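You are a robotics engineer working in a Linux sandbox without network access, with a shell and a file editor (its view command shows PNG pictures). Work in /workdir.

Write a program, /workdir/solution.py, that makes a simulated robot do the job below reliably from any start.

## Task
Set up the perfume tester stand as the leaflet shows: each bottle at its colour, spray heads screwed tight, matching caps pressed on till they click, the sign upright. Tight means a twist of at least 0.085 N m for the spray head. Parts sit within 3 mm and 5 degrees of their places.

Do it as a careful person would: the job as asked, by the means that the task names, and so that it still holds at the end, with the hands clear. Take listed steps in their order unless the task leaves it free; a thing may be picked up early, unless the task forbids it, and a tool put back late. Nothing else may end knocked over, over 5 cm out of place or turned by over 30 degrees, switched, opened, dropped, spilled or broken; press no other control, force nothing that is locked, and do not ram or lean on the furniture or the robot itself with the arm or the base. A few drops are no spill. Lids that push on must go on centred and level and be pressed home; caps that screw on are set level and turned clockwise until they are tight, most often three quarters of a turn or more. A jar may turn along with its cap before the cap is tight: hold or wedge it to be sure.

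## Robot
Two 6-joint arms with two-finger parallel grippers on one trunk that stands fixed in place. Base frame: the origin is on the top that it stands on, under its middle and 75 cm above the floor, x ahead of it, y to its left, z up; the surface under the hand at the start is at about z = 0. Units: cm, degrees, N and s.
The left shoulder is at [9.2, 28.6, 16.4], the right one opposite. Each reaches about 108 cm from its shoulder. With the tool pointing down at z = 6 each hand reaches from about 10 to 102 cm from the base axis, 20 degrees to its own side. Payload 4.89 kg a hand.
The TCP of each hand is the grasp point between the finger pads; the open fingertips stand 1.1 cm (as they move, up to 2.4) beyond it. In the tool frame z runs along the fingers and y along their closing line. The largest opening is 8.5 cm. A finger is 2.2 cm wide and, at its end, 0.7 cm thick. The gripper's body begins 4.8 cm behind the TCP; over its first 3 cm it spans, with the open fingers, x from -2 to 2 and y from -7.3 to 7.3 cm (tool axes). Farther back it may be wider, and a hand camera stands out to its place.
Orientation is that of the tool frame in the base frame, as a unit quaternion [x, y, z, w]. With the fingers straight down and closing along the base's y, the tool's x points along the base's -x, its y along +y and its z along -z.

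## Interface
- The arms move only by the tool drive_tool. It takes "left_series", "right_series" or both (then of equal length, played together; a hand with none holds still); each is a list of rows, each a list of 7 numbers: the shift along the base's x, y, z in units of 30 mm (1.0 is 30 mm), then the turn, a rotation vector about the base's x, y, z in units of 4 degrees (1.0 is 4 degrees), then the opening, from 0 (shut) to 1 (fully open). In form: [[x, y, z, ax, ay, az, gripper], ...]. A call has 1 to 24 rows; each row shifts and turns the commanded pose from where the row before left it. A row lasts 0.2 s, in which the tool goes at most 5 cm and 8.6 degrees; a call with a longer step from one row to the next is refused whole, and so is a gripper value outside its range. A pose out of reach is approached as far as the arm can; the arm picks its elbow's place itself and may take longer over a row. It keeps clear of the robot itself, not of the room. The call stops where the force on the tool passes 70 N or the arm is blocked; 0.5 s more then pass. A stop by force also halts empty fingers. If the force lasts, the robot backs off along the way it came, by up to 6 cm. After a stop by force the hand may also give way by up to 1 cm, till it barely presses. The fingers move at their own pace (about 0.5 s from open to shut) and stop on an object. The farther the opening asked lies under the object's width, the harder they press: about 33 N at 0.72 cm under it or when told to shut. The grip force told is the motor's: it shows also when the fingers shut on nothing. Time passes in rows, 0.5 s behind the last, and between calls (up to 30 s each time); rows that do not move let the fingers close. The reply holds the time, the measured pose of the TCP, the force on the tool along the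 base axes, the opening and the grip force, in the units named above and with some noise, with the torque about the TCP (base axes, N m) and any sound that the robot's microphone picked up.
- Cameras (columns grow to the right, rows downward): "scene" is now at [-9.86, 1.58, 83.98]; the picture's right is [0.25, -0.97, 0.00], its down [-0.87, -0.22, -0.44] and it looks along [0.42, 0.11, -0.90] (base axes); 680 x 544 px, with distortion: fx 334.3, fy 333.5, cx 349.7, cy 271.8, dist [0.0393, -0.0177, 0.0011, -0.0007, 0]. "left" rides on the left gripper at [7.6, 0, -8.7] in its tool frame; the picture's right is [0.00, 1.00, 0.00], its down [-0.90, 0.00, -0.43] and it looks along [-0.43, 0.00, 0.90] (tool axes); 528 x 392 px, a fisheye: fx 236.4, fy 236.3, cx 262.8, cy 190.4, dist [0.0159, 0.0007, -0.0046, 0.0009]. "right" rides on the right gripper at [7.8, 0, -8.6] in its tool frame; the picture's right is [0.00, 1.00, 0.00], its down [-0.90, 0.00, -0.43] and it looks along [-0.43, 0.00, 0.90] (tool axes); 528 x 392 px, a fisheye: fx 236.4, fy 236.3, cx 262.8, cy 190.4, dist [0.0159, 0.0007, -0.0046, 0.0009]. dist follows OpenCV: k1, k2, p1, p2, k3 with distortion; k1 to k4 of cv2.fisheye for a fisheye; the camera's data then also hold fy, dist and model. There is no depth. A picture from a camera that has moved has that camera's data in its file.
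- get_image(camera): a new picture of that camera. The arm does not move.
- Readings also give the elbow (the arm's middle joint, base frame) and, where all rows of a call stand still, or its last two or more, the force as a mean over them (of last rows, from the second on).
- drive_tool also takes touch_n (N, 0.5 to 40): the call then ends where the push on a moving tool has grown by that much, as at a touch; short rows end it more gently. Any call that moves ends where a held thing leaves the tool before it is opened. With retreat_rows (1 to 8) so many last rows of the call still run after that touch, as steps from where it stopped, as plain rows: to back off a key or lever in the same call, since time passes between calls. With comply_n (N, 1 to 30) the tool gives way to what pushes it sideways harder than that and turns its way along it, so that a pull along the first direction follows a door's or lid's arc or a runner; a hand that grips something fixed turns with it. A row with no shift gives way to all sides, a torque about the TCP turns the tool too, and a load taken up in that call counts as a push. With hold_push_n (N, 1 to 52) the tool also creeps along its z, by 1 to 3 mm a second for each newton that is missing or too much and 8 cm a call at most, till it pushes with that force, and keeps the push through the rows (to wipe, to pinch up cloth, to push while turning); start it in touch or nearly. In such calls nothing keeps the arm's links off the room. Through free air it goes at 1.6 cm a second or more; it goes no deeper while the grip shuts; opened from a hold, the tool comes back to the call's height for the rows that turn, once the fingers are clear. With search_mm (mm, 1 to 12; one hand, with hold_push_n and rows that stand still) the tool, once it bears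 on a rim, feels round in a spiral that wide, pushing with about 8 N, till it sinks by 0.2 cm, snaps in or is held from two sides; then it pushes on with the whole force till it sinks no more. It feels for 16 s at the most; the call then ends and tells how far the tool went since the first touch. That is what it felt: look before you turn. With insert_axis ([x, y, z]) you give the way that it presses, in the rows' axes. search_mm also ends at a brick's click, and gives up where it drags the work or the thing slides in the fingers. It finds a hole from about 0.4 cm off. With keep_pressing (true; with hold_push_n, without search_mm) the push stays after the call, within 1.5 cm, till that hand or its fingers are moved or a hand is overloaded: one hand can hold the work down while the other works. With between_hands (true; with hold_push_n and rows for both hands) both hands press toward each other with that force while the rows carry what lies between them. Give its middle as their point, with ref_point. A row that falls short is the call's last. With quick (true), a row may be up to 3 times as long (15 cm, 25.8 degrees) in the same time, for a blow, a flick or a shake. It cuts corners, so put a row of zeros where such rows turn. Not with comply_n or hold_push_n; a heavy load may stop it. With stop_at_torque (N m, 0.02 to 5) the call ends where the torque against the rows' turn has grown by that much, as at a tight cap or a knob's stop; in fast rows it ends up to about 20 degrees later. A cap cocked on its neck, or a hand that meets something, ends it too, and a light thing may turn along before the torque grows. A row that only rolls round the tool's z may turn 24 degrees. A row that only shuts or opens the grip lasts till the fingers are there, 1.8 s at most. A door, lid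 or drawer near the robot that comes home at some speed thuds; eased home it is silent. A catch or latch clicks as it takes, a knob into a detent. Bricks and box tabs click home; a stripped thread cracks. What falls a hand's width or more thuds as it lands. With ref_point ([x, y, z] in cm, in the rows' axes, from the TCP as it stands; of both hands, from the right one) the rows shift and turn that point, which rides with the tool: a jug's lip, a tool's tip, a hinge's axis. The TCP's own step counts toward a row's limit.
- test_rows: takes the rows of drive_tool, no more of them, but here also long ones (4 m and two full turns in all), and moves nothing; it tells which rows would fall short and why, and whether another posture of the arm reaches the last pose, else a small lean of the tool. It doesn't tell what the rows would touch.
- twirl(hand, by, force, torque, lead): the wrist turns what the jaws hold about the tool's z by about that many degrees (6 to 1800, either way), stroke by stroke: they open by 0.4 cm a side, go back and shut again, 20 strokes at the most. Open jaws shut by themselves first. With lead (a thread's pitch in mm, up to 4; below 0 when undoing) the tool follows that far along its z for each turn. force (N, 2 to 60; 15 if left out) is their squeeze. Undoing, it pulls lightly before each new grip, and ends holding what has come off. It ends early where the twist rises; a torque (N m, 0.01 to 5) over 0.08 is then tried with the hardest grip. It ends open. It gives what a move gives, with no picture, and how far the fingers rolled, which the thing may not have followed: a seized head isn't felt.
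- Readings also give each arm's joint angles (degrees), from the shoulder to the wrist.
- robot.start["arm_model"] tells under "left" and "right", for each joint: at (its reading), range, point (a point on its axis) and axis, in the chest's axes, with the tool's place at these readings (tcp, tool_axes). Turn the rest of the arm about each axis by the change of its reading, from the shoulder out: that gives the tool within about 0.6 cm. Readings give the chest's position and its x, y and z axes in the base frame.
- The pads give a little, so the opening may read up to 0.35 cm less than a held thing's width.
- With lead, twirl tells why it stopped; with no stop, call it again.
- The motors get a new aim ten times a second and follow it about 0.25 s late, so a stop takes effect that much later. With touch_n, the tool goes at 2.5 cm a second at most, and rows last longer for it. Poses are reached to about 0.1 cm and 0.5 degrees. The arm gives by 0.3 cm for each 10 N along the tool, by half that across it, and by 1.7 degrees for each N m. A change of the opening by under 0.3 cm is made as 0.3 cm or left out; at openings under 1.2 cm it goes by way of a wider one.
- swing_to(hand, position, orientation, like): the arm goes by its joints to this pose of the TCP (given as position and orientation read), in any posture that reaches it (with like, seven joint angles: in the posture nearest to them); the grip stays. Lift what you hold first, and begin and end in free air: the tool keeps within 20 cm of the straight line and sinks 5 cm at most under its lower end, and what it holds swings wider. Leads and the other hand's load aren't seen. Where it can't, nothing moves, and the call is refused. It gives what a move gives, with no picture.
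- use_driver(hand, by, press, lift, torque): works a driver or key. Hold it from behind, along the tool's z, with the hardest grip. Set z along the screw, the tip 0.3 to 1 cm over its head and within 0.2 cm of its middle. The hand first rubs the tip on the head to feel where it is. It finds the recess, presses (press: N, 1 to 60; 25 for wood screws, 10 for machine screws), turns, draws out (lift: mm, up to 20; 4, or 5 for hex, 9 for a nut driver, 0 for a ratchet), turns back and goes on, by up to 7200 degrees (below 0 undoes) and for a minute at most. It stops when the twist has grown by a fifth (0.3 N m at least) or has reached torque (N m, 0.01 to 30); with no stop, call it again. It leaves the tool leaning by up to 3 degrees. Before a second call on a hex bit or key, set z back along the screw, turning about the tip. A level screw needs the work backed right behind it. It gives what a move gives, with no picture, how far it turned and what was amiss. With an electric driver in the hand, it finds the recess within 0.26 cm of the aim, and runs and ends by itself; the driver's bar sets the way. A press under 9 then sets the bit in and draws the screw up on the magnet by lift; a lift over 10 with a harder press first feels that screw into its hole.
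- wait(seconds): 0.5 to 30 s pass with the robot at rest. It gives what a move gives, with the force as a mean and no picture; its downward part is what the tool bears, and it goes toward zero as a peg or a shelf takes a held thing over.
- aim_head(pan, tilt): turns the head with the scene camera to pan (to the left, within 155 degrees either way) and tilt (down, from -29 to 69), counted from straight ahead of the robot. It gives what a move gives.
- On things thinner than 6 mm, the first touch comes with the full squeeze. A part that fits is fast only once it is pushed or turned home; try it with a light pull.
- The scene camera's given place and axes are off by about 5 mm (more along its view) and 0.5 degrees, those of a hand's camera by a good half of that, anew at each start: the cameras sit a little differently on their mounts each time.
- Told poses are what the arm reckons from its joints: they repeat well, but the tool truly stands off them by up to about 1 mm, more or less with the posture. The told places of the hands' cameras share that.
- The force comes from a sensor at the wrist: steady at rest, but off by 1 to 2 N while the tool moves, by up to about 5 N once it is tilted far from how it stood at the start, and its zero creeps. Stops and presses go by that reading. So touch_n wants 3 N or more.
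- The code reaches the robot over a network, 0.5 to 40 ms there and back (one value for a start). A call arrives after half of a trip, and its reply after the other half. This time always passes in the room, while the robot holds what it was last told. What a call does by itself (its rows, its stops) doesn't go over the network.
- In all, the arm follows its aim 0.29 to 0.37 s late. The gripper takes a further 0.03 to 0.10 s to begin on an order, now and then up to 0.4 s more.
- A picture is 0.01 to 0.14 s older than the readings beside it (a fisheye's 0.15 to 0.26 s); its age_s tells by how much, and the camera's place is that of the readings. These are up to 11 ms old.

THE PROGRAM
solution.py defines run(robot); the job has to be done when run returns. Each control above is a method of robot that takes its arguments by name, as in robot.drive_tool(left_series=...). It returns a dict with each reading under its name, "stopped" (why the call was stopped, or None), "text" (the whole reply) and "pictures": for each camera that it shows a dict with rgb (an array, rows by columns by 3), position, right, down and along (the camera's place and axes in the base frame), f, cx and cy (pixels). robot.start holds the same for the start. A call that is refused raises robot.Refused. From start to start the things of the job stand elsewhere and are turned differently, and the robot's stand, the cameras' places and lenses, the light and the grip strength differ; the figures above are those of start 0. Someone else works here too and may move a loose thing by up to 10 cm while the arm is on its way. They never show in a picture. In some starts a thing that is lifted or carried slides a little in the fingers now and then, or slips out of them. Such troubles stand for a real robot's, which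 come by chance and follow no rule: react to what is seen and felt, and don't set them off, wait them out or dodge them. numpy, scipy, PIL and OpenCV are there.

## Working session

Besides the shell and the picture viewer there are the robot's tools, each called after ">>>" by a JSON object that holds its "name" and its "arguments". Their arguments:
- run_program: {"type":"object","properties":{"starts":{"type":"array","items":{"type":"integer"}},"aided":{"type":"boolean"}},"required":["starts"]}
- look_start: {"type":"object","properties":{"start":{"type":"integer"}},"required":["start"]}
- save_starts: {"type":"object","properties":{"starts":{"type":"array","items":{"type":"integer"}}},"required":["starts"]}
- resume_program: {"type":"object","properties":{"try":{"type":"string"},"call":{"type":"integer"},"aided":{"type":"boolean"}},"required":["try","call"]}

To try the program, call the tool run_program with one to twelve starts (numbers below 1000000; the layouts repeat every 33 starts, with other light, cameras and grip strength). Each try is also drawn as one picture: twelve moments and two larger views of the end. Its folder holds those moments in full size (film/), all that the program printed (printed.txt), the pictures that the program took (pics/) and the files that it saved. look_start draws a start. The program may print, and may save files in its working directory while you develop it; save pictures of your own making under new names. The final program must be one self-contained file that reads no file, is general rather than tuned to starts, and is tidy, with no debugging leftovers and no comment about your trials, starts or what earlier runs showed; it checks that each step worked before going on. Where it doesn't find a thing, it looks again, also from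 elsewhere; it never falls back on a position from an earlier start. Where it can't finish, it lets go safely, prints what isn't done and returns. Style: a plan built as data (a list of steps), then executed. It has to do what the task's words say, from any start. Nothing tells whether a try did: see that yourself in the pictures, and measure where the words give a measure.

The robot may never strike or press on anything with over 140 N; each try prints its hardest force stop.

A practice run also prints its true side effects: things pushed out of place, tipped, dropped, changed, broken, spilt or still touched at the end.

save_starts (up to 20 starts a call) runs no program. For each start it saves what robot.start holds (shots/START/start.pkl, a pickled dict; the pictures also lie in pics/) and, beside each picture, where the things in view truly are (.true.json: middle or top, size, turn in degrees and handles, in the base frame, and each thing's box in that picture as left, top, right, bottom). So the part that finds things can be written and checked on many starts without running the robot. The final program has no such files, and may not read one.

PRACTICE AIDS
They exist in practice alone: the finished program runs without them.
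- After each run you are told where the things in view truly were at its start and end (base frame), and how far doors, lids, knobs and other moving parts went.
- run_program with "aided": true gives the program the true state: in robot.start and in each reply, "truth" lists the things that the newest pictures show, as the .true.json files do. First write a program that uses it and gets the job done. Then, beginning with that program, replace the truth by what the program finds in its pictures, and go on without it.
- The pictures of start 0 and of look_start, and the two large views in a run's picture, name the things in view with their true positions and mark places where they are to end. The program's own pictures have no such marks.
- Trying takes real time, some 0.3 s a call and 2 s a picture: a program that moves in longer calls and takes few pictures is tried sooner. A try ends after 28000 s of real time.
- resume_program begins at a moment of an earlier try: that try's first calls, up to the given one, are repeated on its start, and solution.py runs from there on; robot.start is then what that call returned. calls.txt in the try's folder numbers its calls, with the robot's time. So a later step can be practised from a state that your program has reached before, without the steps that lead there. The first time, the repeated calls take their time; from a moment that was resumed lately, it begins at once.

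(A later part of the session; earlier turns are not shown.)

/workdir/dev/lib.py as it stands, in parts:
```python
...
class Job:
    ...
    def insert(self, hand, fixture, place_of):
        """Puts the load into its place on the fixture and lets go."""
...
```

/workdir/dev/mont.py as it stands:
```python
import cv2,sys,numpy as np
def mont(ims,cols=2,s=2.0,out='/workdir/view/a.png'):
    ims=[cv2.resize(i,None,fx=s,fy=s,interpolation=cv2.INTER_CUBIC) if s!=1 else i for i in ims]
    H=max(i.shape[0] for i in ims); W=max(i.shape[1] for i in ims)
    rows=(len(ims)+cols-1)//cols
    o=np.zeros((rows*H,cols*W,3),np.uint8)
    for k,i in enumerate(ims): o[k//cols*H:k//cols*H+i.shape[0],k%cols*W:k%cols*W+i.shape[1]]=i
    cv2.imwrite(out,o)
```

View /workdir/view/a.png

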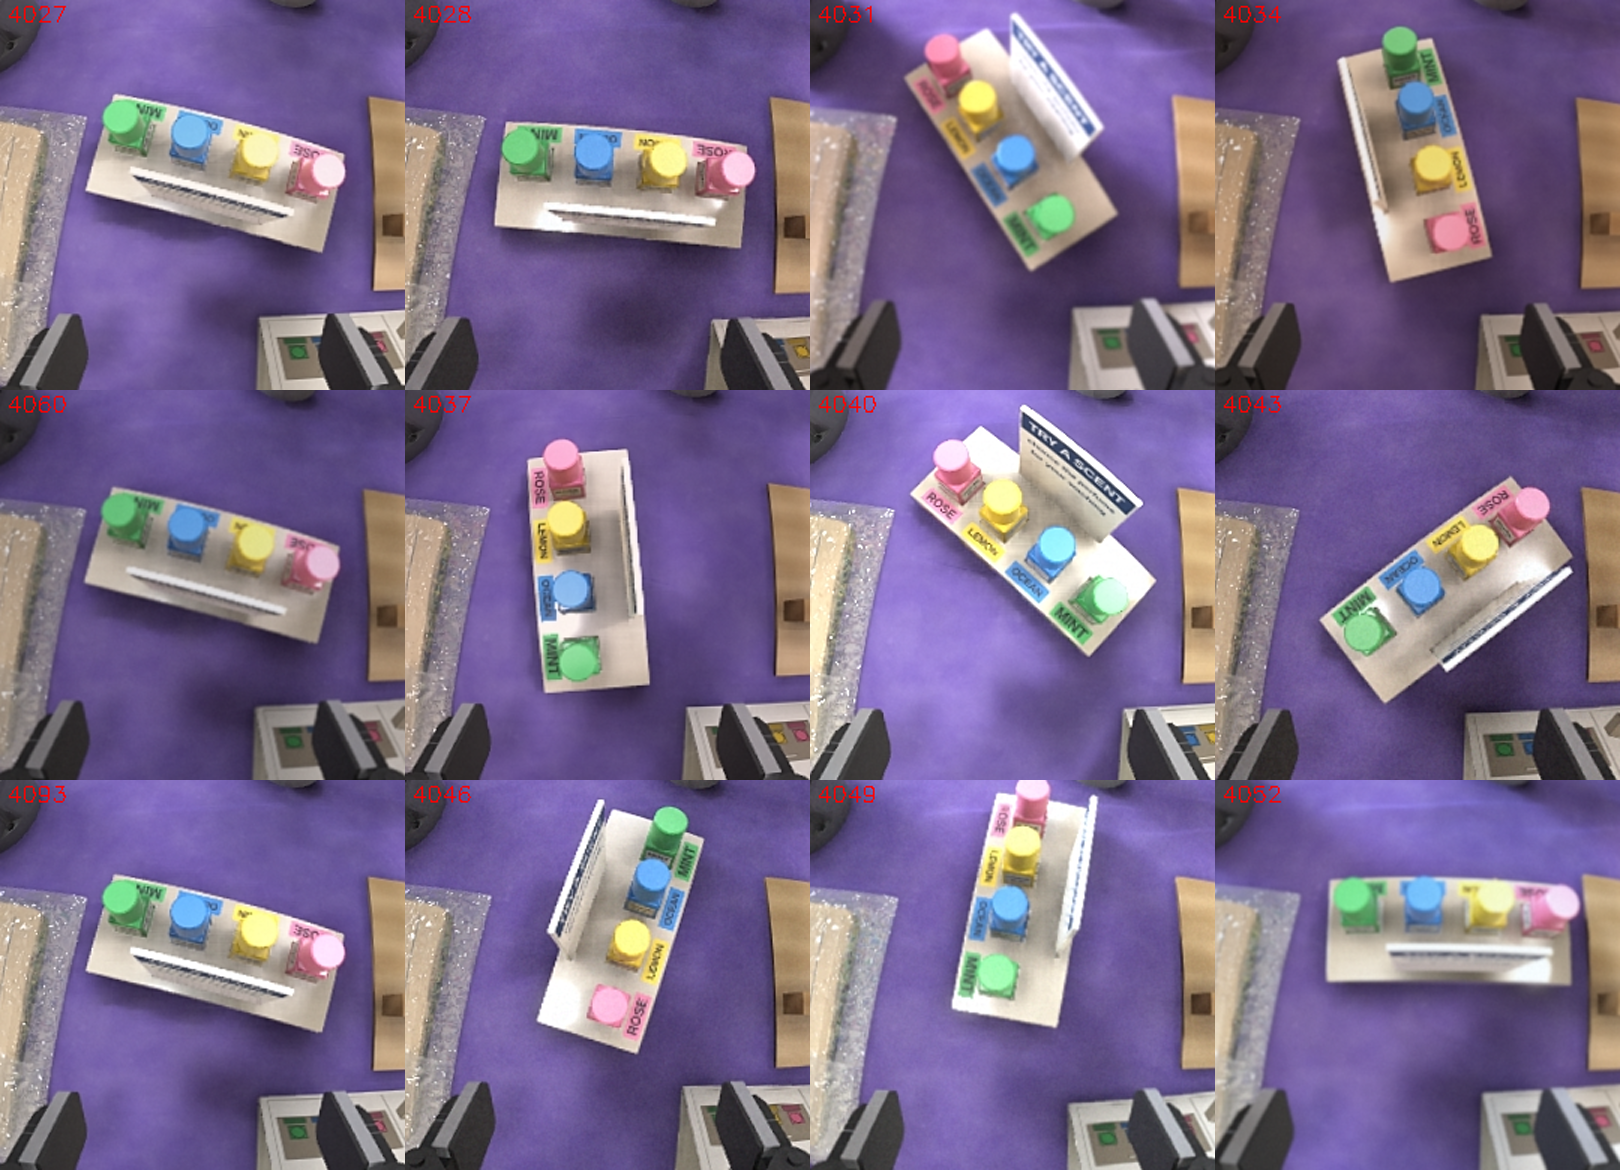

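```bash
cd /workdir && sed -n 1000,1330p solution.py
```

```text
        """Drives along the poses and comes to rest; gives the reason why it stopped early, if it did."""
        for first in range(0, len(poses), ROWS_PER_CALL):
            part = poses[first:first + ROWS_PER_CALL]
            stopped = self.send(np.concatenate([straight(self.pose, part[0]), part[1:], part[-1:]]), **options)
            if stopped:
                return stopped
            if row_lengths(self.pose, part[-1]) > 0.5:
                return "it fell short"
        return None

    def move(self, poses, **options):
        """Like follow, where any stop is a setback."""
        stopped = self.follow(poses, **options)
        if stopped:
            raise Setback(f"the {self.name} hand was stopped: {stopped}")

    def move_to(self, pose, step=ROW_SHIFT, **options):
        self.move(straight(self.pose, pose, step), **options)

    def feel_to(self, pose, force=4, step=0.3):
        """Goes slowly to the pose or till it touches something; gives how far short it ended."""
        self.follow(straight(self.pose, pose, step), touch_n=force)
        return np.linalg.norm(pose[:3, 3] - self.pose[:3, 3])

    def push(self, force, rows=6, **options):
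        """Pushes straight down, then eases off; gives the height that the tool got to."""
        self.stay(rows, hold_push_n=force, insert_axis=[0, 0, -1], **options)
        reached = self.pose
        self.send(raised(reached, GIVE * max(self.reply[f"{self.name}_force"][2], 0))[None])
        return reached[2, 3]

    def set_fingers(self, opening):
        self.opening = min(opening, FULL_OPENING)
        self.stay(1)

    def take(self, thing, grip, width):
        """Shuts the fingers on the thing and checks that they stop at its width."""
        opening = self.opening
        self.set_fingers(0)
        if abs(self.width - width) > 0.3:
            self.stay(3)
        if abs(self.width - width) > 0.3:
            found = self.width
            self.set_fingers(opening)
            raise Setback(f"the fingers shut to {found:.1f} cm on the {thing}")
        self.load, self.touched, self.grip, self.held_width = thing, thing, grip, self.width
        thing.pose, thing.held = self.pose @ inverse(grip), True

    def let_go(self, opening):
        self.load.held, self.load = False, None
        self.set_fingers(opening)

    def look(self, close=True):
        return View(self.robot.get_image(camera=self.name)["pictures"][self.name], self, close)

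    def check_grip(self, view, others):
        """Measures how the load really sits in the fingers: much as it did, slid down, or turned between the pads."""
        load, collar = self.load, to_world(self.load.pose, Z * COLLAR_TOP - Z)
        guesses = [(0, load.pose, EDGE_ON if load.kind == "sign" else IN_GRIP)]
        if load.kind != "sign":
            guesses += [(0.06, raised(load.pose, -sag), IN_GRIP) for sag in (0.4, 0.8, 1.2)]
        if load.kind == "head" and angle_between(load.axis, view.pose[:3, 3] - collar) > 17:  # not seen end on
            guesses += [(0.085, turn_about(collar, self.pose[:3, 1], angle) @ load.pose, PIVOTED)
                        for angle in (-40, -28, -16, -8, 8, 16, 28, 40)]
        fits = [(doubt, *rated_fit([view], load.at(pose), others, spread, (5, 3, 2), self.pose))
                for doubt, pose, spread in guesses]
        rating, pose = best_of((rating - doubt, pose) for doubt, rating, pose in fits)
        if rating < 0.22:
            raise Setback(f"the {load} doesn't sit in the fingers as it should")
        load.pose, self.grip = pose, inverse(pose) @ self.pose


# ---------------------------------------------------------------------------------- the scene

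TRANSIT_GAP, NARROW_GAP, LEAST_GAP, FINGER_ROOM, SQUEEZE = 2.0, 1.2, 0.1, 0.3, 0.4
PART_HEIGHT, CLUTTER_HEIGHT, SIGN_SAG = BOARD_TOP + BOTTLE_HEIGHT, 28.0, 1.8
WORK_AREA = 16, 43  # along x
PARKING = {"left": pointing_down((57, 33, 46)), "right": pointing_down((6, -82, 46), -110)}
SWEEPS = (  # x, y, z and backward lean of the tool for the pictures of a survey; the later ones look from elsewhere
    ((40, 40, 30.5, 22), (40, 24, 30.5, 22), (40, 8, 30.5, 22), (40, -12, 30.5, 22), (30, -12, 30.5, 0), (30, 12, 30.5, 0),
     (32, 36, 30.5, 0)),
    ((34, 46, 24, 22), (36, 32, 24, 10), (38, 17, 24, 22), (38, 1, 24, 10), (36, -20, 28, 10), (24, -16, 28, 22),
     (22, 2, 26, 22), (24, 18, 24, 22), (27, 30, 24, 12)))
WANTED = [("bottle", colour, 1) for colour in COLOURS] + [("cap", colour, 1) for colour in COLOURS] + [("head", None, 4)]


def way_out(pose):
    """The direction in which the fingers come to a part and leave with it."""
    return pose[:3, 2] if tilt(pose) < 30 else Z


def carried_points(kind):
    """The hull of a load.  The sign's reaches further down, as the camera can't see it slide in the fingers."""
    points = hull_points(kind)
    return np.vstack([points, points[points[:, 2] < 2] - Z * SIGN_SAG]) if kind == "sign" else points


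class TableMap:
    """Where the cloth was seen.  All else is clutter: a steep hill, and beyond the work area a wall that leans back."""

    def __init__(self):
        self.low = np.array([-6, -60, 0])
        self.cells = self.low + np.stack(np.meshgrid(np.arange(90), np.arange(140), [0], indexing="ij"), axis=-1)[:, :, 0]
        self.bare = np.zeros(self.cells.shape[:2], bool)
        self.room = np.full(self.bare.shape, -CLUTTER_HEIGHT)

    def covered_by(self, things, height, margin):
        return np.any([thing.distance(self.cells + Z * height) < margin for thing in things], axis=0)

    def add(self, views, things):
        points = self.cells.reshape(-1, 3)
        cloth, counts = np.zeros((2, len(points)))
        for view in views:
            shown, rows, columns = view.shows(points, things)
            cloth += shown * view.paints[PAINTS.index("cloth"), rows, columns]
            counts += shown
        bare = (cloth > 0.5 * counts).reshape(self.bare.shape) | self.covered_by(things, 0.4, 1.5)
        self.bare |= ndimage.binary_opening(ndimage.binary_closing(bare, iterations=2), iterations=2)
        edge = np.flatnonzero(self.bare.sum(0) > 10).max()
        free = self.bare.copy()
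        free[:, edge - 2:edge + 12] = True  # the air beside the table's edge
        self.room = ndimage.distance_transform_edt(free) - ndimage.distance_transform_edt(~free)

    def room_at(self, x, y):
        return ndimage.map_coordinates(self.room, [x - self.low[0], y - self.low[1]], order=1, mode="nearest")

    def open_at(self, points):
        """Which points lie over the open cloth in or near the work area."""
        return (self.room_at(*points.T[:2]) > -2.5) & (np.abs(points[:, 0] - np.mean(WORK_AREA)) < 23)

    def distance(self, points):
        x, y, height = np.moveaxis(points, -1, 0)
        beyond = ramp(x - WORK_AREA[1], 0, 6)
        room = self.room_at(x - beyond * height / 3, y) + (1 - beyond) * height / 3
        return np.minimum(height, np.maximum(0.95 * room, height - CLUTTER_HEIGHT))

    def free_spots(self, things, count):
        """Level places with the most room around them, apart from each other."""
        board = self.covered_by([thing for thing in things if thing.kind == "board"], 0.4, 0)
        step = ndimage.binary_dilation(board) & ~ndimage.binary_erosion(board)
        room = ndimage.distance_transform_edt(self.bare & ~step & ~self.covered_by(things, 2.0, 0.8))
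        ahead = self.cells[..., 0]
        room[(ahead < WORK_AREA[0]) | (ahead > WORK_AREA[1]) | (np.linalg.norm(self.cells, axis=2) < 20)] = 0
        for _ in range(count):
            best = np.unravel_index(room.argmax(), room.shape)
            if room[best] < 3.5:
                return
            yield self.cells[best]
            room[np.linalg.norm(self.cells - self.cells[best], axis=2) < 8] = 0


class Scene:
    """All that is known of the room, and the moves through it that touch nothing."""

    def __init__(self, robot):
        self.hands = {name: Hand(robot, name) for name in PARKING}
        self.things, self.table, self.mast = [], TableMap(), Thing("mast", np.eye(4))
        self.seated = {}  # (kind, colour of the place): the thing and its pose in the stand's frame
        self.dead_ends = []  # places of the tool to which no route was found
        self.freshly_surveyed, self.squeeze = False, 0.0

    def other(self, hand):
        return next(other for other in self.hands.values() if other is not hand)

    def all_of(self, kind, colour=None):
        return [thing for thing in self.things if thing.kind == kind and colour in (None, thing.colour)]

    def the(self, kind, colour=None):
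        if not self.all_of(kind, colour):
            raise Setback(f"the {Thing(kind, None, colour)} is nowhere to be seen")
        return self.all_of(kind, colour)[0]

    def besides(self, *things):
        return [thing for thing in self.things if thing not in things]

    def at_rest(self, but=None):
        return [thing for thing in self.besides(but) if not thing.held]

    def loose(self, thing):
        return not (thing.held or thing.kind in FIXTURES or thing in [seated for seated, _ in self.seated.values()])

    def follow_stand(self):
        for thing, local in self.seated.values():
            thing.pose = self.the("stand").pose @ local

    # ------------------------------------------------------------------------------ keeping clear

    def gaps(self, hand, poses, width, ignore=None, load=None, leeway=0.0):
        """For each tool pose, the least room around the hand; minus infinity where the robot itself is in the way.

        The load is given as points in the tool's frame.  The leeway narrows the margins to the robot itself.
        """
        near, links, spare = hand.arm.body(poses, width)
        usable = spare > -leeway
        gaps, poses, near, links = np.full(len(poses), -np.inf), poses[usable], near[usable], links[usable]
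        if load is not None:
            near = np.concatenate([near, np.pad(to_world(poses, load), ((0, 0), (0, 0), (0, 1)))], axis=1)
        centres, padding = near[..., :3].copy(), hand.arm.padding * (near[..., 3] > 4) - self.squeeze
        near[..., 3] += 0.03 * np.maximum(np.linalg.norm(centres - poses[:, None, :3, 3], axis=2) - 3, 0)
        bulk, radii = np.concatenate([near[:, (near[:1, :, 3] > 1.5).any(0)], links], axis=1), near[..., 3] + padding
        room = self.table.distance(centres)
        for thing in self.besides(ignore, hand.load):
            distances = cdist([thing.centre], centres.reshape(-1, 3)).reshape(room.shape)
            close = distances < thing.shape.reach + radii + 2 * TRANSIT_GAP
            room[close] = np.minimum(room[close], thing.distance(centres[close]))
        other = self.other(hand)
        theirs = np.concatenate(other.arm.body(other.pose[None], other.width)[:2], axis=1)[0]
        theirs = np.vstack([theirs[theirs[:, 3] > 1.5], [*to_world(other.pose, -4 * Z), 8]])
        apart = (cdist(bulk[..., :3].reshape(-1, 3), theirs[:, :3]) - theirs[:, 3]).min(1).reshape(bulk.shape[:2])
        spare = np.min([(apart - bulk[..., 3]).min(1) - 2.5, (self.mast.distance(centres) - near[..., 3]).min(1) - 1.5,
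                        (self.mast.distance(links[..., :3]) - links[..., 3]).min(1) - 0.3], axis=0)
        gaps[usable] = np.where(spare > -leeway, (room - radii).min(1), -np.inf)
        return gaps

    def squeeze_in(self, thing):
        """Gives up the margin around the hand till the next part is lifted; the fingers then go by touch."""
        if self.squeeze:
            raise Setback(f"there is no room to grasp the {thing}")
        self.squeeze = SQUEEZE

    def opening_for(self, hand, tool, width, thing):
        """An opening that leaves the fingers about as much room outside as inside."""
        poses = np.array([shift(way_out(thing.pose) * height) @ tool for height in (0, 1, 3)])
        roomy = (room for room in (0.7, 0.55, 0.4)
                 if self.gaps(hand, poses, width + 2 * room, thing, leeway=2).min() > room - 0.2)
        return min(width + 2 * next(roomy, FINGER_ROOM), FULL_OPENING)

    def headroom(self, thing, place):
        """How high over the place the thing is well clear of all around it."""
        points = to_world(place, carried_points(thing.kind))
        clear = (height for height in np.arange(2, 9, 0.25)
                 if all(other.distance(points + Z * height).min() > 1.5 for other in self.besides(thing)))
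        return next(clear, 9)

    def route(self, hand, start, goal, width):
        """The lowest clear way to the goal: poses that rise, that cross and that come down, and the least room on the way down.

        A long way stays over the height of any part, as one may have been moved into it.
        """
        wide, lowest = max(width, hand.width), min(start[2, 3], goal[2, 3])
        load = np.zeros((0, 3)) if hand.load is None else to_local(hand.grip, carried_points(hand.load.kind))
        if np.linalg.norm((goal - start)[:2, 3]) > 8:
            points = np.vstack([load, gripper_balls(FULL_OPENING)[:, :3]])
            lowest = max(lowest, PART_HEIGHT + TRANSIT_GAP - min((points @ pose[2, :3]).min() for pose in (start, goal)))
        for leeway, staged, height, curved in product((0, 0.6), (False, True), np.arange(lowest, 54, 3), (False, True)):
            first, last = (raised(pose, max(height - pose[2, 3], 0)) for pose in (start, goal))
            gaps = partial(self.gaps, hand, load=load, leeway=leeway)
            if gaps(np.array([first, last]), wide).min() < TRANSIT_GAP:
                continue
            across = hand.arm.glide(first, last, curved, staged)
            if gaps(across, wide).min() >= TRANSIT_GAP and (room := gaps(straight(last, goal, 1.0), width).min()) >= LEAST_GAP:
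                return straight(start, first), across, straight(last, goal), room
        return None

    def routes(self, hand, goal, width):
        """The route to the goal, else two by way of the middle of the table, else none."""
        if direct := self.route(hand, hand.pose, goal, width):
            return [direct]
        middle = pointing_down((40, 8 * hand.arm.side, 30))
        second = self.route(hand, middle, goal, width)
        first = second and self.route(hand, hand.pose, middle, width)
        return [first, second] if first else []

    def go(self, hand, goals, opening=None):
        """Goes to the first of the goals that has a clear way, by touch where that is narrow; gives its number."""
        for number, goal in enumerate(goals):
            routes = self.routes(hand, goal, hand.width if opening is None else opening)
            for up, across, down, room in routes:
                if row_lengths(hand.pose, up[-1]) > 0.05:
                    hand.move(up)
                hand.opening = hand.opening if opening is None else opening
                if room > NARROW_GAP:
                    hand.move(np.concatenate([across, across[-1:], down]))
                else:
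                    hand.move(across)
                    hand.move_to(down[-1], 0.5, touch_n=6)
            if routes:
                return number
        raise Setback(f"the {hand.name} hand has no clear way")

    def park(self, hand):
        if hand.load is None and row_lengths(hand.pose, PARKING[hand.name]) > 1:
            self.go(hand, [PARKING[hand.name]], FULL_OPENING)

    def bring_in(self, hand):
        """Gets the other hand out of the way and this one's camera ready."""
        self.park(self.other(hand))
        if not hand.calibrated:
            self.calibrate(hand, [])

    # ------------------------------------------------------------------------------ looking

    def look_from(self, hand, poses):
        """Pictures from those of the poses, or from a little higher, that the hand can get to."""
        views = []
        for pose in poses:
            goals = [raised(pose, by) for by in (0, 4, 8, 14)]
            opening = FULL_OPENING if hand.load is None else None
            if any(self.routes(hand, goal, opening or hand.width) for goal in goals):
                self.go(hand, goals, opening)
                views.append(hand.look(close=False))
                if hand.load is not None:
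                    views[-1].clear &= views[-1].beside([hand.load])
        if len(views) < 2:
            raise Setback(f"the {hand.name} hand has no clear way to look around")
        return views

    def look_at(self, hand, thing, then):
        """A close picture of the thing from where it shows best and the next pose is near."""
        poses = np.array([pointing_down(to_world(then, Z * 2), yaw) @ turn(Y, lean) @ shift(-Z * distance)
                          for yaw, lean, distance in product(range(0, 360, 30), (-15, 0, 20), (7, 10, 14, 19))])
        poses = poses[self.gaps(hand, poses, FULL_OPENING) > TRANSIT_GAP]
        points, costs = to_world(thing.pose, hull_points(thing.kind)), []
        for pose in poses:
            eye = to_world(pose, hand.eye)
            hidden = np.any([other.depth(eye, unit(points - eye), 0.1) < np.linalg.norm(points - eye, axis=1) - 0.5
                             for other in self.besides(thing)], axis=0)
            roll = np.ptp(np.nan_to_num(hand.arm.joints(np.array([pose, then]))[:, 5]))
            costs.append(hidden.mean() + 0.02 * np.linalg.norm(eye - thing.centre) + 0.0006 * roll)
        self.go(hand, poses[np.argsort(costs)[:12]], FULL_OPENING)
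        return hand.look()

    def confirm(self, view, thing, spread):
        """Brings the thing's pose up to date from a close picture that must bear it out; it may lie flatter than it seemed."""
        others = self.besides(thing)
        guesses = [(0, thing.at(thing.pose))] + ([(0.02, levelled(thing, others))] if spread is RESTING else [])
        rating, pose = best_of((rated_fit([view], guess, others, spread, (8, 5, 3, 2))[0] - doubt, guess.pose)
                               for doubt, guess in guesses)
        if rating < 0.42:
            raise Setback(f"the {thing} isn't where it was")
        thing.pose = pose
```

```bash
cd /workdir && sed -n 1330,1640p solution.py
```

```text
        thing.pose = pose

    def check_neighbours(self, view, thing):
        """Makes sure that no loose part has been moved since the survey, and may be in the fingers' way."""
        for other in filter(self.loose, self.besides(thing)):
            if np.linalg.norm(other.centre - thing.centre) < 16 and not self.freshly_surveyed:
                trial, rest = other.at(other.pose), self.besides(other)
                fit([view], [trial], rest, RESTING, (4, 2))
                shares = view.support(trial, rest)
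                if len(shares) > 30 and shares.mean() < 0.25:
                    raise Setback(f"the {other} isn't where it was")

    def calibrate(self, hand, views):
        """Finds how the camera sits on its mount, from pictures of the stand with the wrist turned three ways."""
        stand = self.the("stand")
        middle = stand.pose[:3, 3]
        bearing = heading(middle - hand.arm.base) + 14 * hand.arm.side
        views = views + self.look_from(hand, [pointing_down(middle + Z * height, bearing + yaw) @ shift(-4 * X)
                                              for yaw, height in ((-90, 17), (0, 26), (90, 17))])
        others = self.at_rest()
        if self.other(hand).calibrated:
            fit(views, [stand], others, (0.01, 0.01, 0, 0, 0, 0.02), (10, 8, 6, 4, 3, 2, 1.5), with_mount=True)
        else:
            fit(views, [stand, self.the("board")], others, SLIDING, (8, 6, 4, 3, 2, 1.5), with_mount=True)
        if support(views[-3:], stand, others) < 0.5:
            hand.mount = np.zeros(6)
            raise Setback("the stand isn't where it was")
        hand.calibrated = True

    def missing(self):
        return [(kind, colour, count - len(self.all_of(kind, colour))) for kind, colour, count in WANTED
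                if len(self.all_of(kind, colour)) < count]

    def survey(self, hand):
        """Checks all that is known and looks for all that isn't, from further places while something is missing."""
        self.park(self.other(hand))
        for sweep in SWEEPS:
            views = self.look_from(hand, [pointing_down(place) @ turn(Y, lean) for *place, lean in sweep])
            if self.update_fixtures(views):
                self.table.add(views, self.at_rest())
                if not hand.calibrated:
                    self.calibrate(hand, views)
                self.update_parts(views)
                self.table.add(views, self.at_rest())
                if not self.missing() and self.all_of("sign"):
                    break
        if self.all_of("stand") and ("head", None, 1) in self.missing():
            self.things += find_on_stand(views, self.the("stand"), self.at_rest())
        self.freshly_surveyed = True

    def update_fixtures(self, views):
        for kind in FIXTURES:
            for fixture in self.all_of(kind):
                fit(views, [fixture], self.at_rest(), SLIDING, (6, 4, 3, 2))
                if support(views, fixture, self.at_rest()) < 0.5:
                    self.things.remove(fixture)
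            if not self.all_of(kind):
                found = find(Space(views, [], 0.8, 4), kind, None, [thing for thing in self.things if thing.kind in FIXTURES])
                if not found:
                    return False
                fit(views, found, [], SLIDING, (3, 2))
                self.things += found
        self.follow_stand()
        return True

    def still_seated(self, views, thing):
        """Whether the part was felt to go home, is hidden, or shows at its seat: the sign at any lean, a bottle by its cap."""
        if thing.kind == "head" or thing.clicked:
            return True
        if thing.kind == "sign":
            tokens = [thing.at(self.the("stand").pose @ slot_place(lean)) for lean in np.linspace(-SLOT_PLAY, SLOT_PLAY, 9)]
        else:
            tokens = [thing, *(cap for cap in self.all_of("cap", thing.colour) if cap.clicked)]
        ratings = (np.concatenate([view.support(token, self.at_rest(thing)) for view in views]) for token in tokens)
        return any(len(shares) <= 40 or shares.mean() >= 0.22 for shares in ratings)

    def update_parts(self, views):
        self.seated = {place: seated for place, seated in self.seated.items() if self.still_seated(views, seated[0])}
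        for thing in filter(self.loose, list(self.things)):
            rating, thing.pose = rated_fit(views, thing.at(thing.pose), self.at_rest(thing), RESTING, (3, 2))
            if rating < ENOUGH_SUPPORT[thing.kind] + 0.07 or thing.kind == "sign":  # the sign may lean another way by now
                self.things.remove(thing)
        if not self.all_of("sign"):
            self.things += find_sign(views, self.the("board"), self.the("stand"), self.at_rest())
        if self.missing():
            space = Space(views, self.at_rest(), 0.4, 11)
            for kind, colour, count in self.missing():
                self.things += find(space, kind, colour, self.at_rest(), count, self.table)
        for kind, colour, count in self.missing():
            self.things += find_at_seats(views, kind, colour, self.the("stand"), self.at_rest())[:count]


# ---------------------------------------------------------------------------------- grasps

HOVER = 5.0
GRIP_PLACES = {  # kind: width, height of the grip point, and how far the fingertips go past it from above
    "bottle": (BOTTLE_WIDTH, 4.9, 0.8), "cap": (CAP_WIDTH, 2.5, 0.45), "head": (COLLAR_WIDTH, 5.3, 0.4)}
SEATING_LEAN = {"bottle": 15, "cap": 15, "head": 75, "sign": 0}
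MOVE_COST, RIGHT_HAND_COST, DEAD_END_COST = 1.0, 1.5, 2.0


@dataclass(eq=False)
class Grasp:
    """A tool pose in a part's frame.  The lean is that of the fingers from the part's axis."""
    pose: np.ndarray
    width: float
    lean: float
    cost: float = 0.0


def end_pinches(low, high, past, cost, roll=0, aside=0.0):
    """The two grasps that close along a part's axis on what lies between two heights, for where no other fits."""
    middle, length = shift(Z * (low + high) / 2) @ turn(Z, roll) @ turn(X, 90), high - low
    return [Grasp(middle @ turn(Z, side) @ shift(aside, 0, past - fingertip(length)), length, 90, cost) for side in (0, 180)]


@lru_cache
def grasps(kind):
    if kind == "sign":
        return [Grasp(pointing_down((x, 0, SIGN_HEIGHT - 0.6), yaw), SIGN_THICKNESS, 0, abs(x) / 4)
                for x, yaw in product((0, -2, 2), (0, 180))]
    (width, height, depth), found = GRIP_PLACES[kind], []
    for lean in range(-165, 181, 15):
        sine, cosine = np.abs([np.sin(np.radians(lean)), np.cos(np.radians(lean))])
        above_table = (width / 2 - 0.28 - 1.1 * cosine) / max(sine, 1e-6)
        deep = depth + 0.5 * sine if above_table < -0.15 else min(depth + 0.5 * sine, above_table)
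        for past, cost in ((deep, max(0.3 - deep, 0)), (deep - 0.65, 0.5))[:1 + (sine > 0.9)]:
            pose = shift(Z * height) @ turn(Y, 180 + lean) @ shift(Z * (past - fingertip(width)))
            found.append(Grasp(pose, width, abs(lean), cost + 0.002 * abs(lean)))
    if kind == "head":  # on the collar, just over the button, or else beside the tube
        for aside in (0, -0.35, 0.35, -0.65, 0.65, -0.95, 0.95):
            found += end_pinches(COLLAR_FOOT - 0.1, COLLAR_TOP - 0.1, -0.64, 0.8 + 0.2 * abs(aside), aside=aside)
        for aside in (-1.4, 1.4):
            found += end_pinches(COLLAR_FOOT, HEAD_HEIGHT, 0.45, 1.8, aside=aside)
    elif kind == "cap":
        found += end_pinches(0, CAP_HEIGHT, 0.85, 1.5)
    else:
        found += [Grasp(pointing_down((aside, 0, height - depth + fingertip(width))), width, 0, 0.6) for aside in (-0.8, 0.8)]
        for roll in range(-30, 46, 15):
            found += end_pinches(0, BOTTLE_HEIGHT, 0.9, 2.5, roll=roll)
    return found


@lru_cache
def spins(kind):
    """The turns about its axis that leave a part as it was."""
    return np.array([turn(Z, angle) for angle in np.arange(0, 360, {"bottle": 90, "cap": 15, "head": 7.5, "sign": 360}[kind])])


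def squared_up(thing):
    """The pose of a round part with its x level, so that one of its spins has level fingers."""
    level = np.cross(Z, thing.axis)
    if thing.kind in ("bottle", "sign") or np.linalg.norm(level) < 0.02:
        return thing.pose
    return thing.pose @ turn(Z, heading(level @ thing.pose[:3, :3]))


def grasp_costs(scene, hand, thing, pose, choices):
    """For each grasp and spin, the tool pose that holds the thing at this pose, and how awkward that is."""
    tools = pose @ spins(thing.kind) @ np.array([grasp.pose for grasp in choices])[:, None]
    widths = np.array([grasp.width for grasp in choices])
    leans, closing = 180 - tilt(tools), np.abs(tools[..., 2, 1])
    costs = np.where((leans < 72) & (closing < 0.45), 0.008 * leans + closing, np.inf)
    costs += sum(DEAD_END_COST * (np.linalg.norm(tools[..., :3, 3] - end, axis=2) < 0.6) for end in scene.dead_ends)
    roomiest = np.full(costs.shape, 1.3)
    for width, height in product(set(widths), (None, 0, 0.7, 2, 4, 7, 11, 15)):
        left = (costs < np.inf) & (widths == width)[:, None]
        if left.any():
            opening, rise = (width, 0) if height is None else (width + 2 * FINGER_ROOM, height)
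            lift = shift(way_out(pose) * min(rise, HOVER) + Z * max(rise - HOVER, 0))
            gaps = scene.gaps(hand, lift @ tools[left], opening, thing)
            costs[left] += np.where(gaps < LEAST_GAP, np.inf, 0)
            roomiest[left] = np.minimum(roomiest[left], np.maximum(gaps, 0) + (rise == 0))
    return tools, costs + 1.4 * (1.3 - roomiest) ** 2


def roll_costs(hand, tools):
    """A slight liking for tool poses that roll the wrist little."""
    return 0.0008 * np.abs(np.nan_to_num(hand.arm.joints(tools.reshape(-1, 4, 4))[:, 5])).reshape(tools.shape[:-2])


def place_costs(scene, hand, thing, pose):
    """For each grasp, how awkward it is at best with the thing at this pose."""
    return grasp_costs(scene, hand, thing, pose, grasps(thing.kind))[1].min(1)


# ---------------------------------------------------------------------------------- planning

@dataclass
class Move:
    """The next move of a part: the cost of all its moves, and of each grasp from the destination on."""
    cost: float
    hand: Hand
    destination: np.ndarray
    onward: np.ndarray
    last: bool


def resting_places(scene, thing, count=5):
    """Poses in which the part could be put down on the way."""
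    turns = [turn(Z, yaw) @ turn(X, 90) for yaw in range(0, 360, 45)]
    if thing.kind != "head":
        turns = [np.eye(4), turn(Z, 45)][:1 + (thing.kind == "bottle")] + turns[::2]
    spots = list(scene.table.free_spots(scene.besides(thing), count))
    if not spots:
        raise Setback(f"there is no room to put the {thing} down")
    poses = np.array([shift(spot) @ turned @ shift(-thing.shape.centre) for spot in spots for turned in turns])
    places = list(settled(thing.kind, poses, scene.things))
    if thing.kind == "head":
        places += [hole for hole in rack_places(scene.the("board"))
                   if all(other.distance(to_world(hole, Z * HEAD_HEIGHT)) > 1.5 for other in scene.besides(thing))]
    return places


def plan_moves(scene, thing, seat, hands):
    """The first of the cheapest moves, three at most, that bring the thing to its seat.

    With no seat given, the first move puts it aside, where it can be taken up well.
    """
    own = np.array([grasp.cost for grasp in grasps(thing.kind)])
    unfit = np.array([np.inf if grasp.lean > SEATING_LEAN[thing.kind] else max(-grasp.pose[2, 0], 0)
                      for grasp in grasps(thing.kind)])  # the camera aims best from above

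    def costs_at(pose):
        return np.array([place_costs(scene, hand, thing, pose) for hand in hands])

    aside, moving = seat is None, MOVE_COST + own + np.array([[RIGHT_HAND_COST * (hand.name == "right")] for hand in hands])
    start, places, onward = costs_at(squared_up(thing)), [seat], [moving + unfit + (0 if aside else costs_at(seat))]
    if (aside or (start + onward[0]).min() > 2.2 * MOVE_COST) and start.min() < np.inf:
        places += resting_places(scene, thing)
        resting = [costs_at(place) for place in places[1:]]
        for _ in range(2):
            best = np.min(onward, axis=0)
            onward = onward[:1] + [moving + costs + (costs + best).min() for costs in resting]
    totals = start + np.array(onward)
    totals[0] += np.inf if aside else 0
    place, number, _ = np.unravel_index(totals.argmin(), totals.shape)
    return Move(totals.min(), hands[number], places[place], onward[place][number], place == 0)


# ---------------------------------------------------------------------------------- the job

TIGHT_HEAD_HEIGHT, TIGHTENING_TORQUE, THREAD_PITCH = 2.8, 0.11, 2.5
LEAST_TURN, MOST_TURN = 300, 1400
TIPPED_LEAN = 5.0


@dataclass(frozen=True)
class Step:
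    action: str
    kind: str = None
    colour: str = None

    def __str__(self):
        return f"{self.action} the {Thing(self.kind, None, self.colour)}" if self.kind else self.action


PLAN = [Step("survey"),
        *(Step("seat", "bottle", colour) for colour in COLOURS),
        *(Step(action, "head", colour) for colour in COLOURS for action in ("seat", "tighten")),
        *(Step(action, "cap", colour) for colour in COLOURS for action in ("seat", "press")),
        Step("seat", "sign"),
        Step("straighten", "sign"),
        Step("check")]
TRIES_PER_STEP = 6
TROUBLES = Setback, ValueError  # the latter where a fit or a pose has no solution


def over_pocket(colour, height, width):
    """Tool poses in the stand's frame that have the fingertips, shut to this width, at this height over a pocket."""
    return [pointing_down((pocket_x(colour), POCKET_ROW, height + fingertip(width)), yaw) for yaw in range(0, 360, 30)]


def nearest_spin(thing, pose):
    """The pose, spun as the thing allows, that differs least from how the thing is turned now."""
    poses = pose @ spins(thing.kind)
    return poses[np.linalg.norm(turn_between(thing.pose, poses), axis=1).argmin()]


def sits_at(thing, pose):
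    """Whether the part is so near its seat that it can only be in it."""
    return np.linalg.norm(thing.centre - thing.at(pose).centre) < 0.45 and angle_between(thing.axis, pose[:3, 2]) < 5


class Job:
    """The actions that the plan's steps name, and what they are made of."""

    def __init__(self, robot):
        self.scene, self.done, self.failed_grasps = Scene(robot), set(), []
        self.left, self.right = self.scene.hands["left"], self.scene.hands["right"]

    # ------------------------------------------------------------------------------ moving parts

    def reach_for(self, hand, thing, onward):
        """Looks at the thing from nearby and brings the open fingers around it; gives the grasp."""
        scene, choices = self.scene, grasps(thing.kind)

        def ranked():
            tools, costs = grasp_costs(scene, hand, thing, squared_up(thing), choices)
            costs += onward[:, None] + roll_costs(hand, tools)
            costs += sum(0.5 * (np.linalg.norm((tools - failed)[..., :3, 3], axis=2) < 0.3) for failed in self.failed_grasps)
            order = [np.unravel_index(k, costs.shape) for k in np.argsort(costs, axis=None)[:12] if costs.flat[k] < np.inf]
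            if order:
                return [(choices[index[0]], tools[index]) for index in order]
            scene.squeeze_in(thing)
            return ranked()

        scene.bring_in(hand)
        view = scene.look_at(hand, thing, ranked()[0][1])
        scene.confirm(view, thing, IN_HOLDER if thing.kind == "sign" else RESTING)
        scene.check_neighbours(view, thing)
```

```bash
cd /workdir && sed -n 1640,1973p solution.py
```

```text
        scene.check_neighbours(view, thing)
        hover = shift(way_out(thing.pose) * HOVER)
        for grasp, tool in ranked():
            opening = scene.opening_for(hand, tool, grasp.width, thing)
            if scene.routes(hand, hover @ tool, opening):
                scene.go(hand, [hover @ tool], opening)
                self.failed_grasps.append(tool)  # till the thing is lifted
                if hand.feel_to(tool, force=6, step=0.5) > 0.35:
                    hand.move_to(hover @ tool, 1.5)
                    raise Setback(f"the fingers met something on their way to the {thing}")
                return grasp
        raise Setback(f"there is no clear way to the {thing}")

    def pick(self, hand, thing, onward):
        grasp = self.reach_for(hand, thing, onward)
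        lift = shift(way_out(thing.pose) * HOVER)
        hand.take(thing, grasp.pose, grasp.width)
        self.scene.freshly_surveyed, self.scene.squeeze = False, 0.0
        hand.move_to(lift @ hand.pose, 1.0)
        self.failed_grasps.pop()

    def carry_over(self, hand, places):
        """Takes the load to just above the best of the places; gives that place."""
        scene, load, options = self.scene, hand.load, []
        for place in places:
            tools, costs = grasp_costs(scene, hand, load, place, [Grasp(hand.grip, hand.held_width, 0)])
            costs += roll_costs(hand, tools)
            options += [(cost, tool, place) for cost, tool in zip(costs[0], tools[0]) if cost < np.inf]
        for _, tool, place in sorted(options, key=lambda option: option[0])[:12]:
            above = raised(tool, scene.headroom(load, place))
            if scene.routes(hand, above, hand.width):
                scene.go(hand, [above])
                return place
            scene.dead_ends.append(tool[:3, 3])
        raise Setback(f"there is no clear way for the {load}")

    def release(self, hand):
        hand.let_go(self.scene.opening_for(hand, hand.pose, hand.held_width + 0.1, hand.load))
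        hand.move_to(raised(hand.pose, HOVER + 1), 1.5)

    def set_down(self, hand, places):
        """Puts the load down at one of the places, by touch."""
        load, place = hand.load, self.carry_over(hand, places)
        with suppress(Setback):
            hand.check_grip(hand.look(), self.scene.besides(load))
        goal = nearest_spin(load, place) @ hand.grip
        hand.move_to(raised(goal, hand.pose[2, 3] - goal[2, 3]))
        hand.feel_to(raised(goal, 0.6), step=0.5)
        hand.feel_to(raised(goal, -0.15), step=0.15)
        self.release(hand)
        load.pose = nearest_spin(load, place)

    def line_up(self, hand, fixture, place_of):
        """Brings the load exactly over its place, measuring both in one picture; gives the tool's pose there."""
        scene, load = self.scene, hand.load
        for _ in range(3):
            view = hand.look()
            hand.check_grip(view, scene.besides(load))
            scene.confirm(view, fixture, SLIDING)
            scene.follow_stand()
            before = hand.pose
            if angle_between(load.axis, place_of()[:3, 2]) > 5:
                self.carry_over(hand, [place_of()])
            goal = nearest_spin(load, place_of()) @ hand.grip
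            above = raised(goal, scene.headroom(load, place_of()))
            hand.move_to(above)
            if np.linalg.norm((above - before)[:2, 3]) < 0.25 and np.linalg.norm(turn_between(before, above)) < 2:
                break
        return goal

    def lower_part(self, hand, goal, search):
        """Lowers the load to the goal, feeling round by so many mm on each rim that it lands on; tells whether it is in."""
        slack, force = {"bottle": (0.4, 6), "head": (0.3, 5), "cap": (0.6, 12)}[hand.load.kind]

        def lowered():
            hand.feel_to(raised(goal, -0.1), force)
            return hand.pose[2, 3] - goal[2, 3]

        rim, height = np.inf, lowered()
        while slack < height < rim - 0.4:
            rim, height = height, hand.push(force, 3, search_mm=search) - goal[2, 3]
            if slack < height < rim - 2:  # a spray head's tube has gone in, maybe off the middle
                hand.move_to(raised(goal, height + 0.5), 0.3)
                height = lowered()
        return height <= slack

    def lower_sign(self, hand, goal, depth):
        """Slips one corner of the sign into the slot, then the rest; tells whether it is in.

        The camera sees the sign edge on, so it is first squared up on the rim, which also tells its height.
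        """
        seat, corner = goal @ inverse(hand.grip), np.array([SIGN_WIDTH / 2, 0, 0])

        def tool(inward, across, sunk, slant):
            return seat @ shift(-inward, across, depth - sunk) @ turn_about(corner, Y, slant) @ hand.grip

        on_rim = tool(0, 0.72, 0, 0)
        hand.move_to(raised(on_rim, hand.pose[2, 3] - on_rim[2, 3]))
        hand.feel_to(raised(on_rim, -0.5))
        hand.grip = raised(hand.grip, hand.push(12) - on_rim[2, 3])
        hand.move(np.array([tool(0, 0.72, -0.6, 0), tool(0.35, 0, -0.6, 4), tool(0.35, 0, -0.2, 4)]))
        sways = zip(np.linspace(-0.1, 0.3, 15), np.resize((0, 0.12, 0.12, 0, -0.12, -0.12), 15))
        corner_in = [tool(0.35, across, sunk, 4) for sunk, across in sways]
        corner_in += [tool(inward, 0, 0.6, 4) for inward in (0.35, 0.1, -0.15)]
        hand.follow(np.array(corner_in), touch_n=10)
        hand.follow(np.array([tool(-0.1, 0, 0.6, slant) for slant in (3, 2, 1, 0)]), touch_n=8)
        return hand.feel_to(tool(0, 0, depth + 0.1, 0), force=8, step=0.2) < 0.4

    def insert(self, hand, fixture, place_of):
        """Puts the load into its place on the fixture and lets go."""
        load = hand.load
        self.carry_over(hand, [place_of()])
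        for search in (3, 5, 4):
            goal = self.line_up(hand, fixture, place_of)
            above = hand.pose
            try:
                if load.kind == "sign":
                    inside = self.lower_sign(hand, goal, SLOT_DEPTH if fixture.kind == "stand" else HOLDER_TOP - BOARD_TOP)
                else:
                    inside = self.lower_part(hand, goal, search)
            except Setback:
                if load.held and hand.pose[2, 3] - goal[2, 3] < 1.4:  # lifting it now could take its bottle along
                    self.release(hand)
                raise
            if inside:
                return self.release(hand)
            hand.move_to(raised(goal, hand.pose[2, 3] - goal[2, 3] + 0.3))
            hand.move_to(above, 0.5)
        raise Setback(f"the {load} won't go into its place")

    def hover_over(self, hand, tools, opening):
        """Goes over the nearest of the tool poses, given in the stand's frame, and checks where the stand is.

        Gives that pose in the base frame, and the picture.
        """
        scene, stand = self.scene, self.scene.the("stand")
        scene.bring_in(hand)
        tools = sorted(tools, key=lambda tool: np.linalg.norm(turn_between(hand.pose, stand.pose @ tool)))
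        tool = tools[scene.go(hand, [raised(stand.pose @ tool, HOVER) for tool in tools], opening)]
        view = hand.look()
        scene.confirm(view, stand, SLIDING)
        scene.follow_stand()
        hand.move_to(raised(stand.pose @ tool, HOVER))
        return stand.pose @ tool, view

    def move_aside(self, thing, hands):
        """Takes the thing to a free place; tells whether there was a way to."""
        move = plan_moves(self.scene, thing, None, hands)
        if move.cost < np.inf:
            self.pick(move.hand, thing, move.onward)
            self.set_down(move.hand, [move.destination])
        return move.cost < np.inf

    def tip_sign_off(self, thing):
        """Where the sign leans over a part at the foot of its holder, the open fingers tip it the other way."""
        scene, hand, board = self.scene, self.left, self.scene.the("board")
        back, points = board.pose[:3, 0], to_world(thing.pose, body_points(thing.kind))
        for sign in filter(scene.loose, scene.all_of("sign")):
            looms = sign.axis @ back < 0.02 and (sign.centre - thing.centre) @ back > 0 and sign.distance(points).min() < 4
            if looms and tilt(thing.pose) > 30:
                grasp = self.reach_for(hand, sign, np.array([grasp.cost for grasp in grasps("sign")]))
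                self.failed_grasps.pop()
                sign.pose = holder_place(board, to_local(board.pose, sign.centre)[1] - HOLDER_MIDDLE, TIPPED_LEAN)
                tool = sign.pose @ grasp.pose
                hand.feel_to(shift(back * (hand.width - SIGN_THICKNESS) / 2) @ tool, step=0.15)
                hand.move(np.array([tool, raised(tool, HOVER / 2), raised(tool, HOVER)]))
                scene.confirm(hand.look(), sign, IN_HOLDER)

    def make_room(self, thing):
        """Takes a neighbour away, if possible one that alone keeps the fingers from the thing; else they must squeeze in."""
        scene, hands = self.scene, (self.left, self.right)

        def rank(other):
            scene.things.remove(other)
            cost = min(place_costs(scene, hand, thing, squared_up(thing)).min() for hand in hands)
            scene.things.append(other)
            return cost, np.linalg.norm(other.centre - thing.centre)

        neighbours = {other: rank(other) for other in filter(scene.loose, scene.besides(thing))
                      if other.kind != "sign" and other.distance(thing.centre) < 12}
        for other in sorted(neighbours, key=neighbours.get):
            if (neighbours[other][0] < np.inf or scene.squeeze) and self.move_aside(other, hands):
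                return
        scene.squeeze_in(thing)

    def handiest_part(self, step, seat):
        scene, own = self.scene, np.array([grasp.cost for grasp in grasps(step.kind)])
        parts = list(filter(scene.loose, scene.all_of(step.kind, None if step.kind == "head" else step.colour)))
        if not parts:
            raise Setback(f"the {Thing(step.kind, None, step.colour)} is nowhere to be seen")
        return min(parts, key=lambda part: -1 if sits_at(part, seat)
                   else (place_costs(scene, self.left, part, squared_up(part)) + own).min())

    def best_move(self, thing, seat):
        move = plan_moves(self.scene, thing, seat, [self.left])
        if move.cost > 6 * MOVE_COST:
            move = plan_moves(self.scene, thing, seat, [self.left, self.right])
        return move

    # ------------------------------------------------------------------------------ the steps

    def survey(self, _step=None):
        self.scene.survey(self.left)
        self.done -= {step for step in PLAN if step.kind and (step.kind, step.colour) not in self.scene.seated}

    def seat(self, step):
        """Brings a part to its place in the stand, by way of other places where it can't go there at once."""
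        scene, local, thing = self.scene, seat_in_stand(step.kind, step.colour), None
        for _ in range(8):
            stand = scene.the("stand")
            if thing not in scene.things:
                thing = self.handiest_part(step, stand.pose @ local)
            if sits_at(thing, stand.pose @ local):
                scene.seated[step.kind, step.colour] = thing, local
                return scene.follow_stand()
            self.tip_sign_off(thing)
            move = self.best_move(thing, stand.pose @ local)
            if move.cost == np.inf:
                self.make_room(thing)
                continue
            self.pick(move.hand, thing, move.onward)
            if move.last:
                self.insert(move.hand, stand, lambda: stand.pose @ local)
                thing.pose = nearest_spin(thing, stand.pose @ local)
            else:
                self.set_down(move.hand, [move.destination])
        raise Setback(f"the {thing} isn't in its place")

    def tighten(self, step):
        """Screws the spray head on till the wrist feels the torque, which mustn't come too soon."""
        scene, hand, place = self.scene, self.left, (step.kind, step.colour)
        head, tools = scene.seated[place][0], over_pocket(step.colour, SEAT_HEIGHTS["head"] + COLLAR_FOOT + 0.4, COLLAR_WIDTH)
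        hand.feel_to(self.hover_over(hand, tools, COLLAR_WIDTH + 1.2)[0], force=6, step=0.5)
        del scene.seated[place]
        hand.take(head, inverse(head.pose) @ hand.pose, COLLAR_WIDTH)
        hand.let_go(COLLAR_WIDTH + 1.2)
        stopped = None
        while not stopped and head.screwed < MOST_TURN:
            stopped = hand.call("twirl", hand=hand.name, by=360, force=15, torque=TIGHTENING_TORQUE, lead=THREAD_PITCH)
            head.screwed += hand.reply["fingers rolled"]
        if "torque" in (stopped or "") and head.screwed > LEAST_TURN:
            scene.seated[place] = head, shift(pocket_x(step.colour), POCKET_ROW, TIGHT_HEAD_HEIGHT)
            scene.follow_stand()
            return hand.move_to(raised(hand.pose, HOVER + 1), 1.5)
        hand.call("twirl", hand=hand.name, by=-head.screwed - 90, lead=-THREAD_PITCH)
        hand.take(head, inverse(head.pose) @ hand.pose, COLLAR_WIDTH)
        head.screwed = 0
        hand.move_to(raised(hand.pose, HOVER + 2), 1.0)
        raise Setback(f"the {head} hasn't gone onto its thread")

    def press(self, step):
        """Presses the cap with the shut fingertips till it clicks."""
        hand, (cap, _) = self.left, self.scene.seated[step.kind, step.colour]
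        tool, _ = self.hover_over(hand, over_pocket(step.colour, SEAT_HEIGHTS["cap"] + CAP_HEIGHT, 0), 0)
        hand.touched = cap
        hand.feel_to(raised(tool, -0.3))
        for force in (15, 28, 40, 52):
            if not cap.clicked:
                hand.push(force)
        hand.move_to(raised(tool, HOVER), 1.5)
        if not cap.clicked:
            raise Setback(f"the {cap} hasn't clicked")

    def straighten(self, step):
        """The slot lets the sign lean a little either way; a short grip against the lean stands it straighter."""
        scene, hand, place = self.scene, self.left, (step.kind, step.colour)
        sign, stand, leans = scene.seated[place][0], scene.the("stand"), (0, -SLOT_PLAY, SLOT_PLAY)
        for against in (0.2, 0.1, 0.3, 0, 0.2, -0.1, 0.1, 0.3, 0, None):
            hand.call("wait", seconds=3)  # it rocks for a while
            tool, view = self.hover_over(hand, [slot_place() @ grasp.pose for grasp in grasps("sign")[:2]], 3.0)
            ratings = [rated_fit([view], sign.at(stand.pose @ slot_place(lean)), scene.besides(sign), IN_SLOT, (4, 2))[0]
                       for lean in leans]
            lean = leans[np.argmax([max(ratings[0], 0.35), *ratings[1:]])]
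            scene.seated[place] = sign, slot_place(lean)
            if lean == 0 or against is None:
                return scene.follow_stand()
            hand.feel_to(shift(against * np.sign(lean) * stand.pose[:3, 1]) @ tool, step=0.5)
            hand.set_fingers(0)
            hand.call("wait", seconds=0.5)
            hand.set_fingers(3.0)
            hand.move_to(raised(tool, HOVER), 1.5)

    def check(self, step):
        """Looks the finished stand over; what isn't in its place goes back on the plan."""
        self.survey()
        if self.done | {step} != set(PLAN):
            raise Setback("not all is in its place")

    # ------------------------------------------------------------------------------ setbacks

    def empty_hand(self, hand):
        if hand.load is not None and hand.load.kind == "sign":
            board = self.scene.the("board")
            self.insert(hand, board, lambda: holder_place(board))
        elif hand.load is not None:
            self.scene.survey(hand)
            self.set_down(hand, resting_places(self.scene, hand.load))

    def recover(self):
        for hand in (self.left, self.right):
            self.empty_hand(hand)
        self.survey()

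    def finish(self):
        """Puts down what is still held, right where it is if need be, and takes both hands away."""
        for hand in (self.left, self.right):
            with suppress(*TROUBLES):
                self.empty_hand(hand)
            with suppress(*TROUBLES):
                if hand.load is not None:
                    hand.feel_to(raised(hand.pose, 2 - hand.pose[2, 3]))
                    self.release(hand)
                self.scene.park(hand)


def run(robot):
    job, setbacks, troubled = Job(robot), dict.fromkeys(PLAN, 0), False
    while step := next((step for step in PLAN if step not in job.done), None):
        try:
            if troubled:
                job.recover()
                troubled = False
            else:
                getattr(job, step.action)(step)
                job.done.add(step)
        except TROUBLES as setback:
            print(f"{step}: {setback}")
            setbacks[step] += 1
            troubled = True
            if setbacks[step] >= TRIES_PER_STEP:
                break
    job.finish()
    undone = [str(step) for step in PLAN if step not in job.done]
    print("Not done: " + ", ".join(undone) if undone else "The tester stand is set up.")
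```

```bash
cd /workdir && cat > /tmp/m.py <<'E'
import sys,glob,cv2
sys.path.insert(0,'dev')
from mont import mont
ims=[]
for n in (474,486,499,514,550,563,575,590,626,640,645,651):
    i=cv2.imread(f'runs/040_start4037/pics/{n}_left.png')
    cv2.putText(i,str(n),(4,14),0,0.5,(0,0,255),1)
    ims.append(i)
mont(ims,cols=3,s=1)
E
python /tmp/m.py
```

```text
(no output)
```

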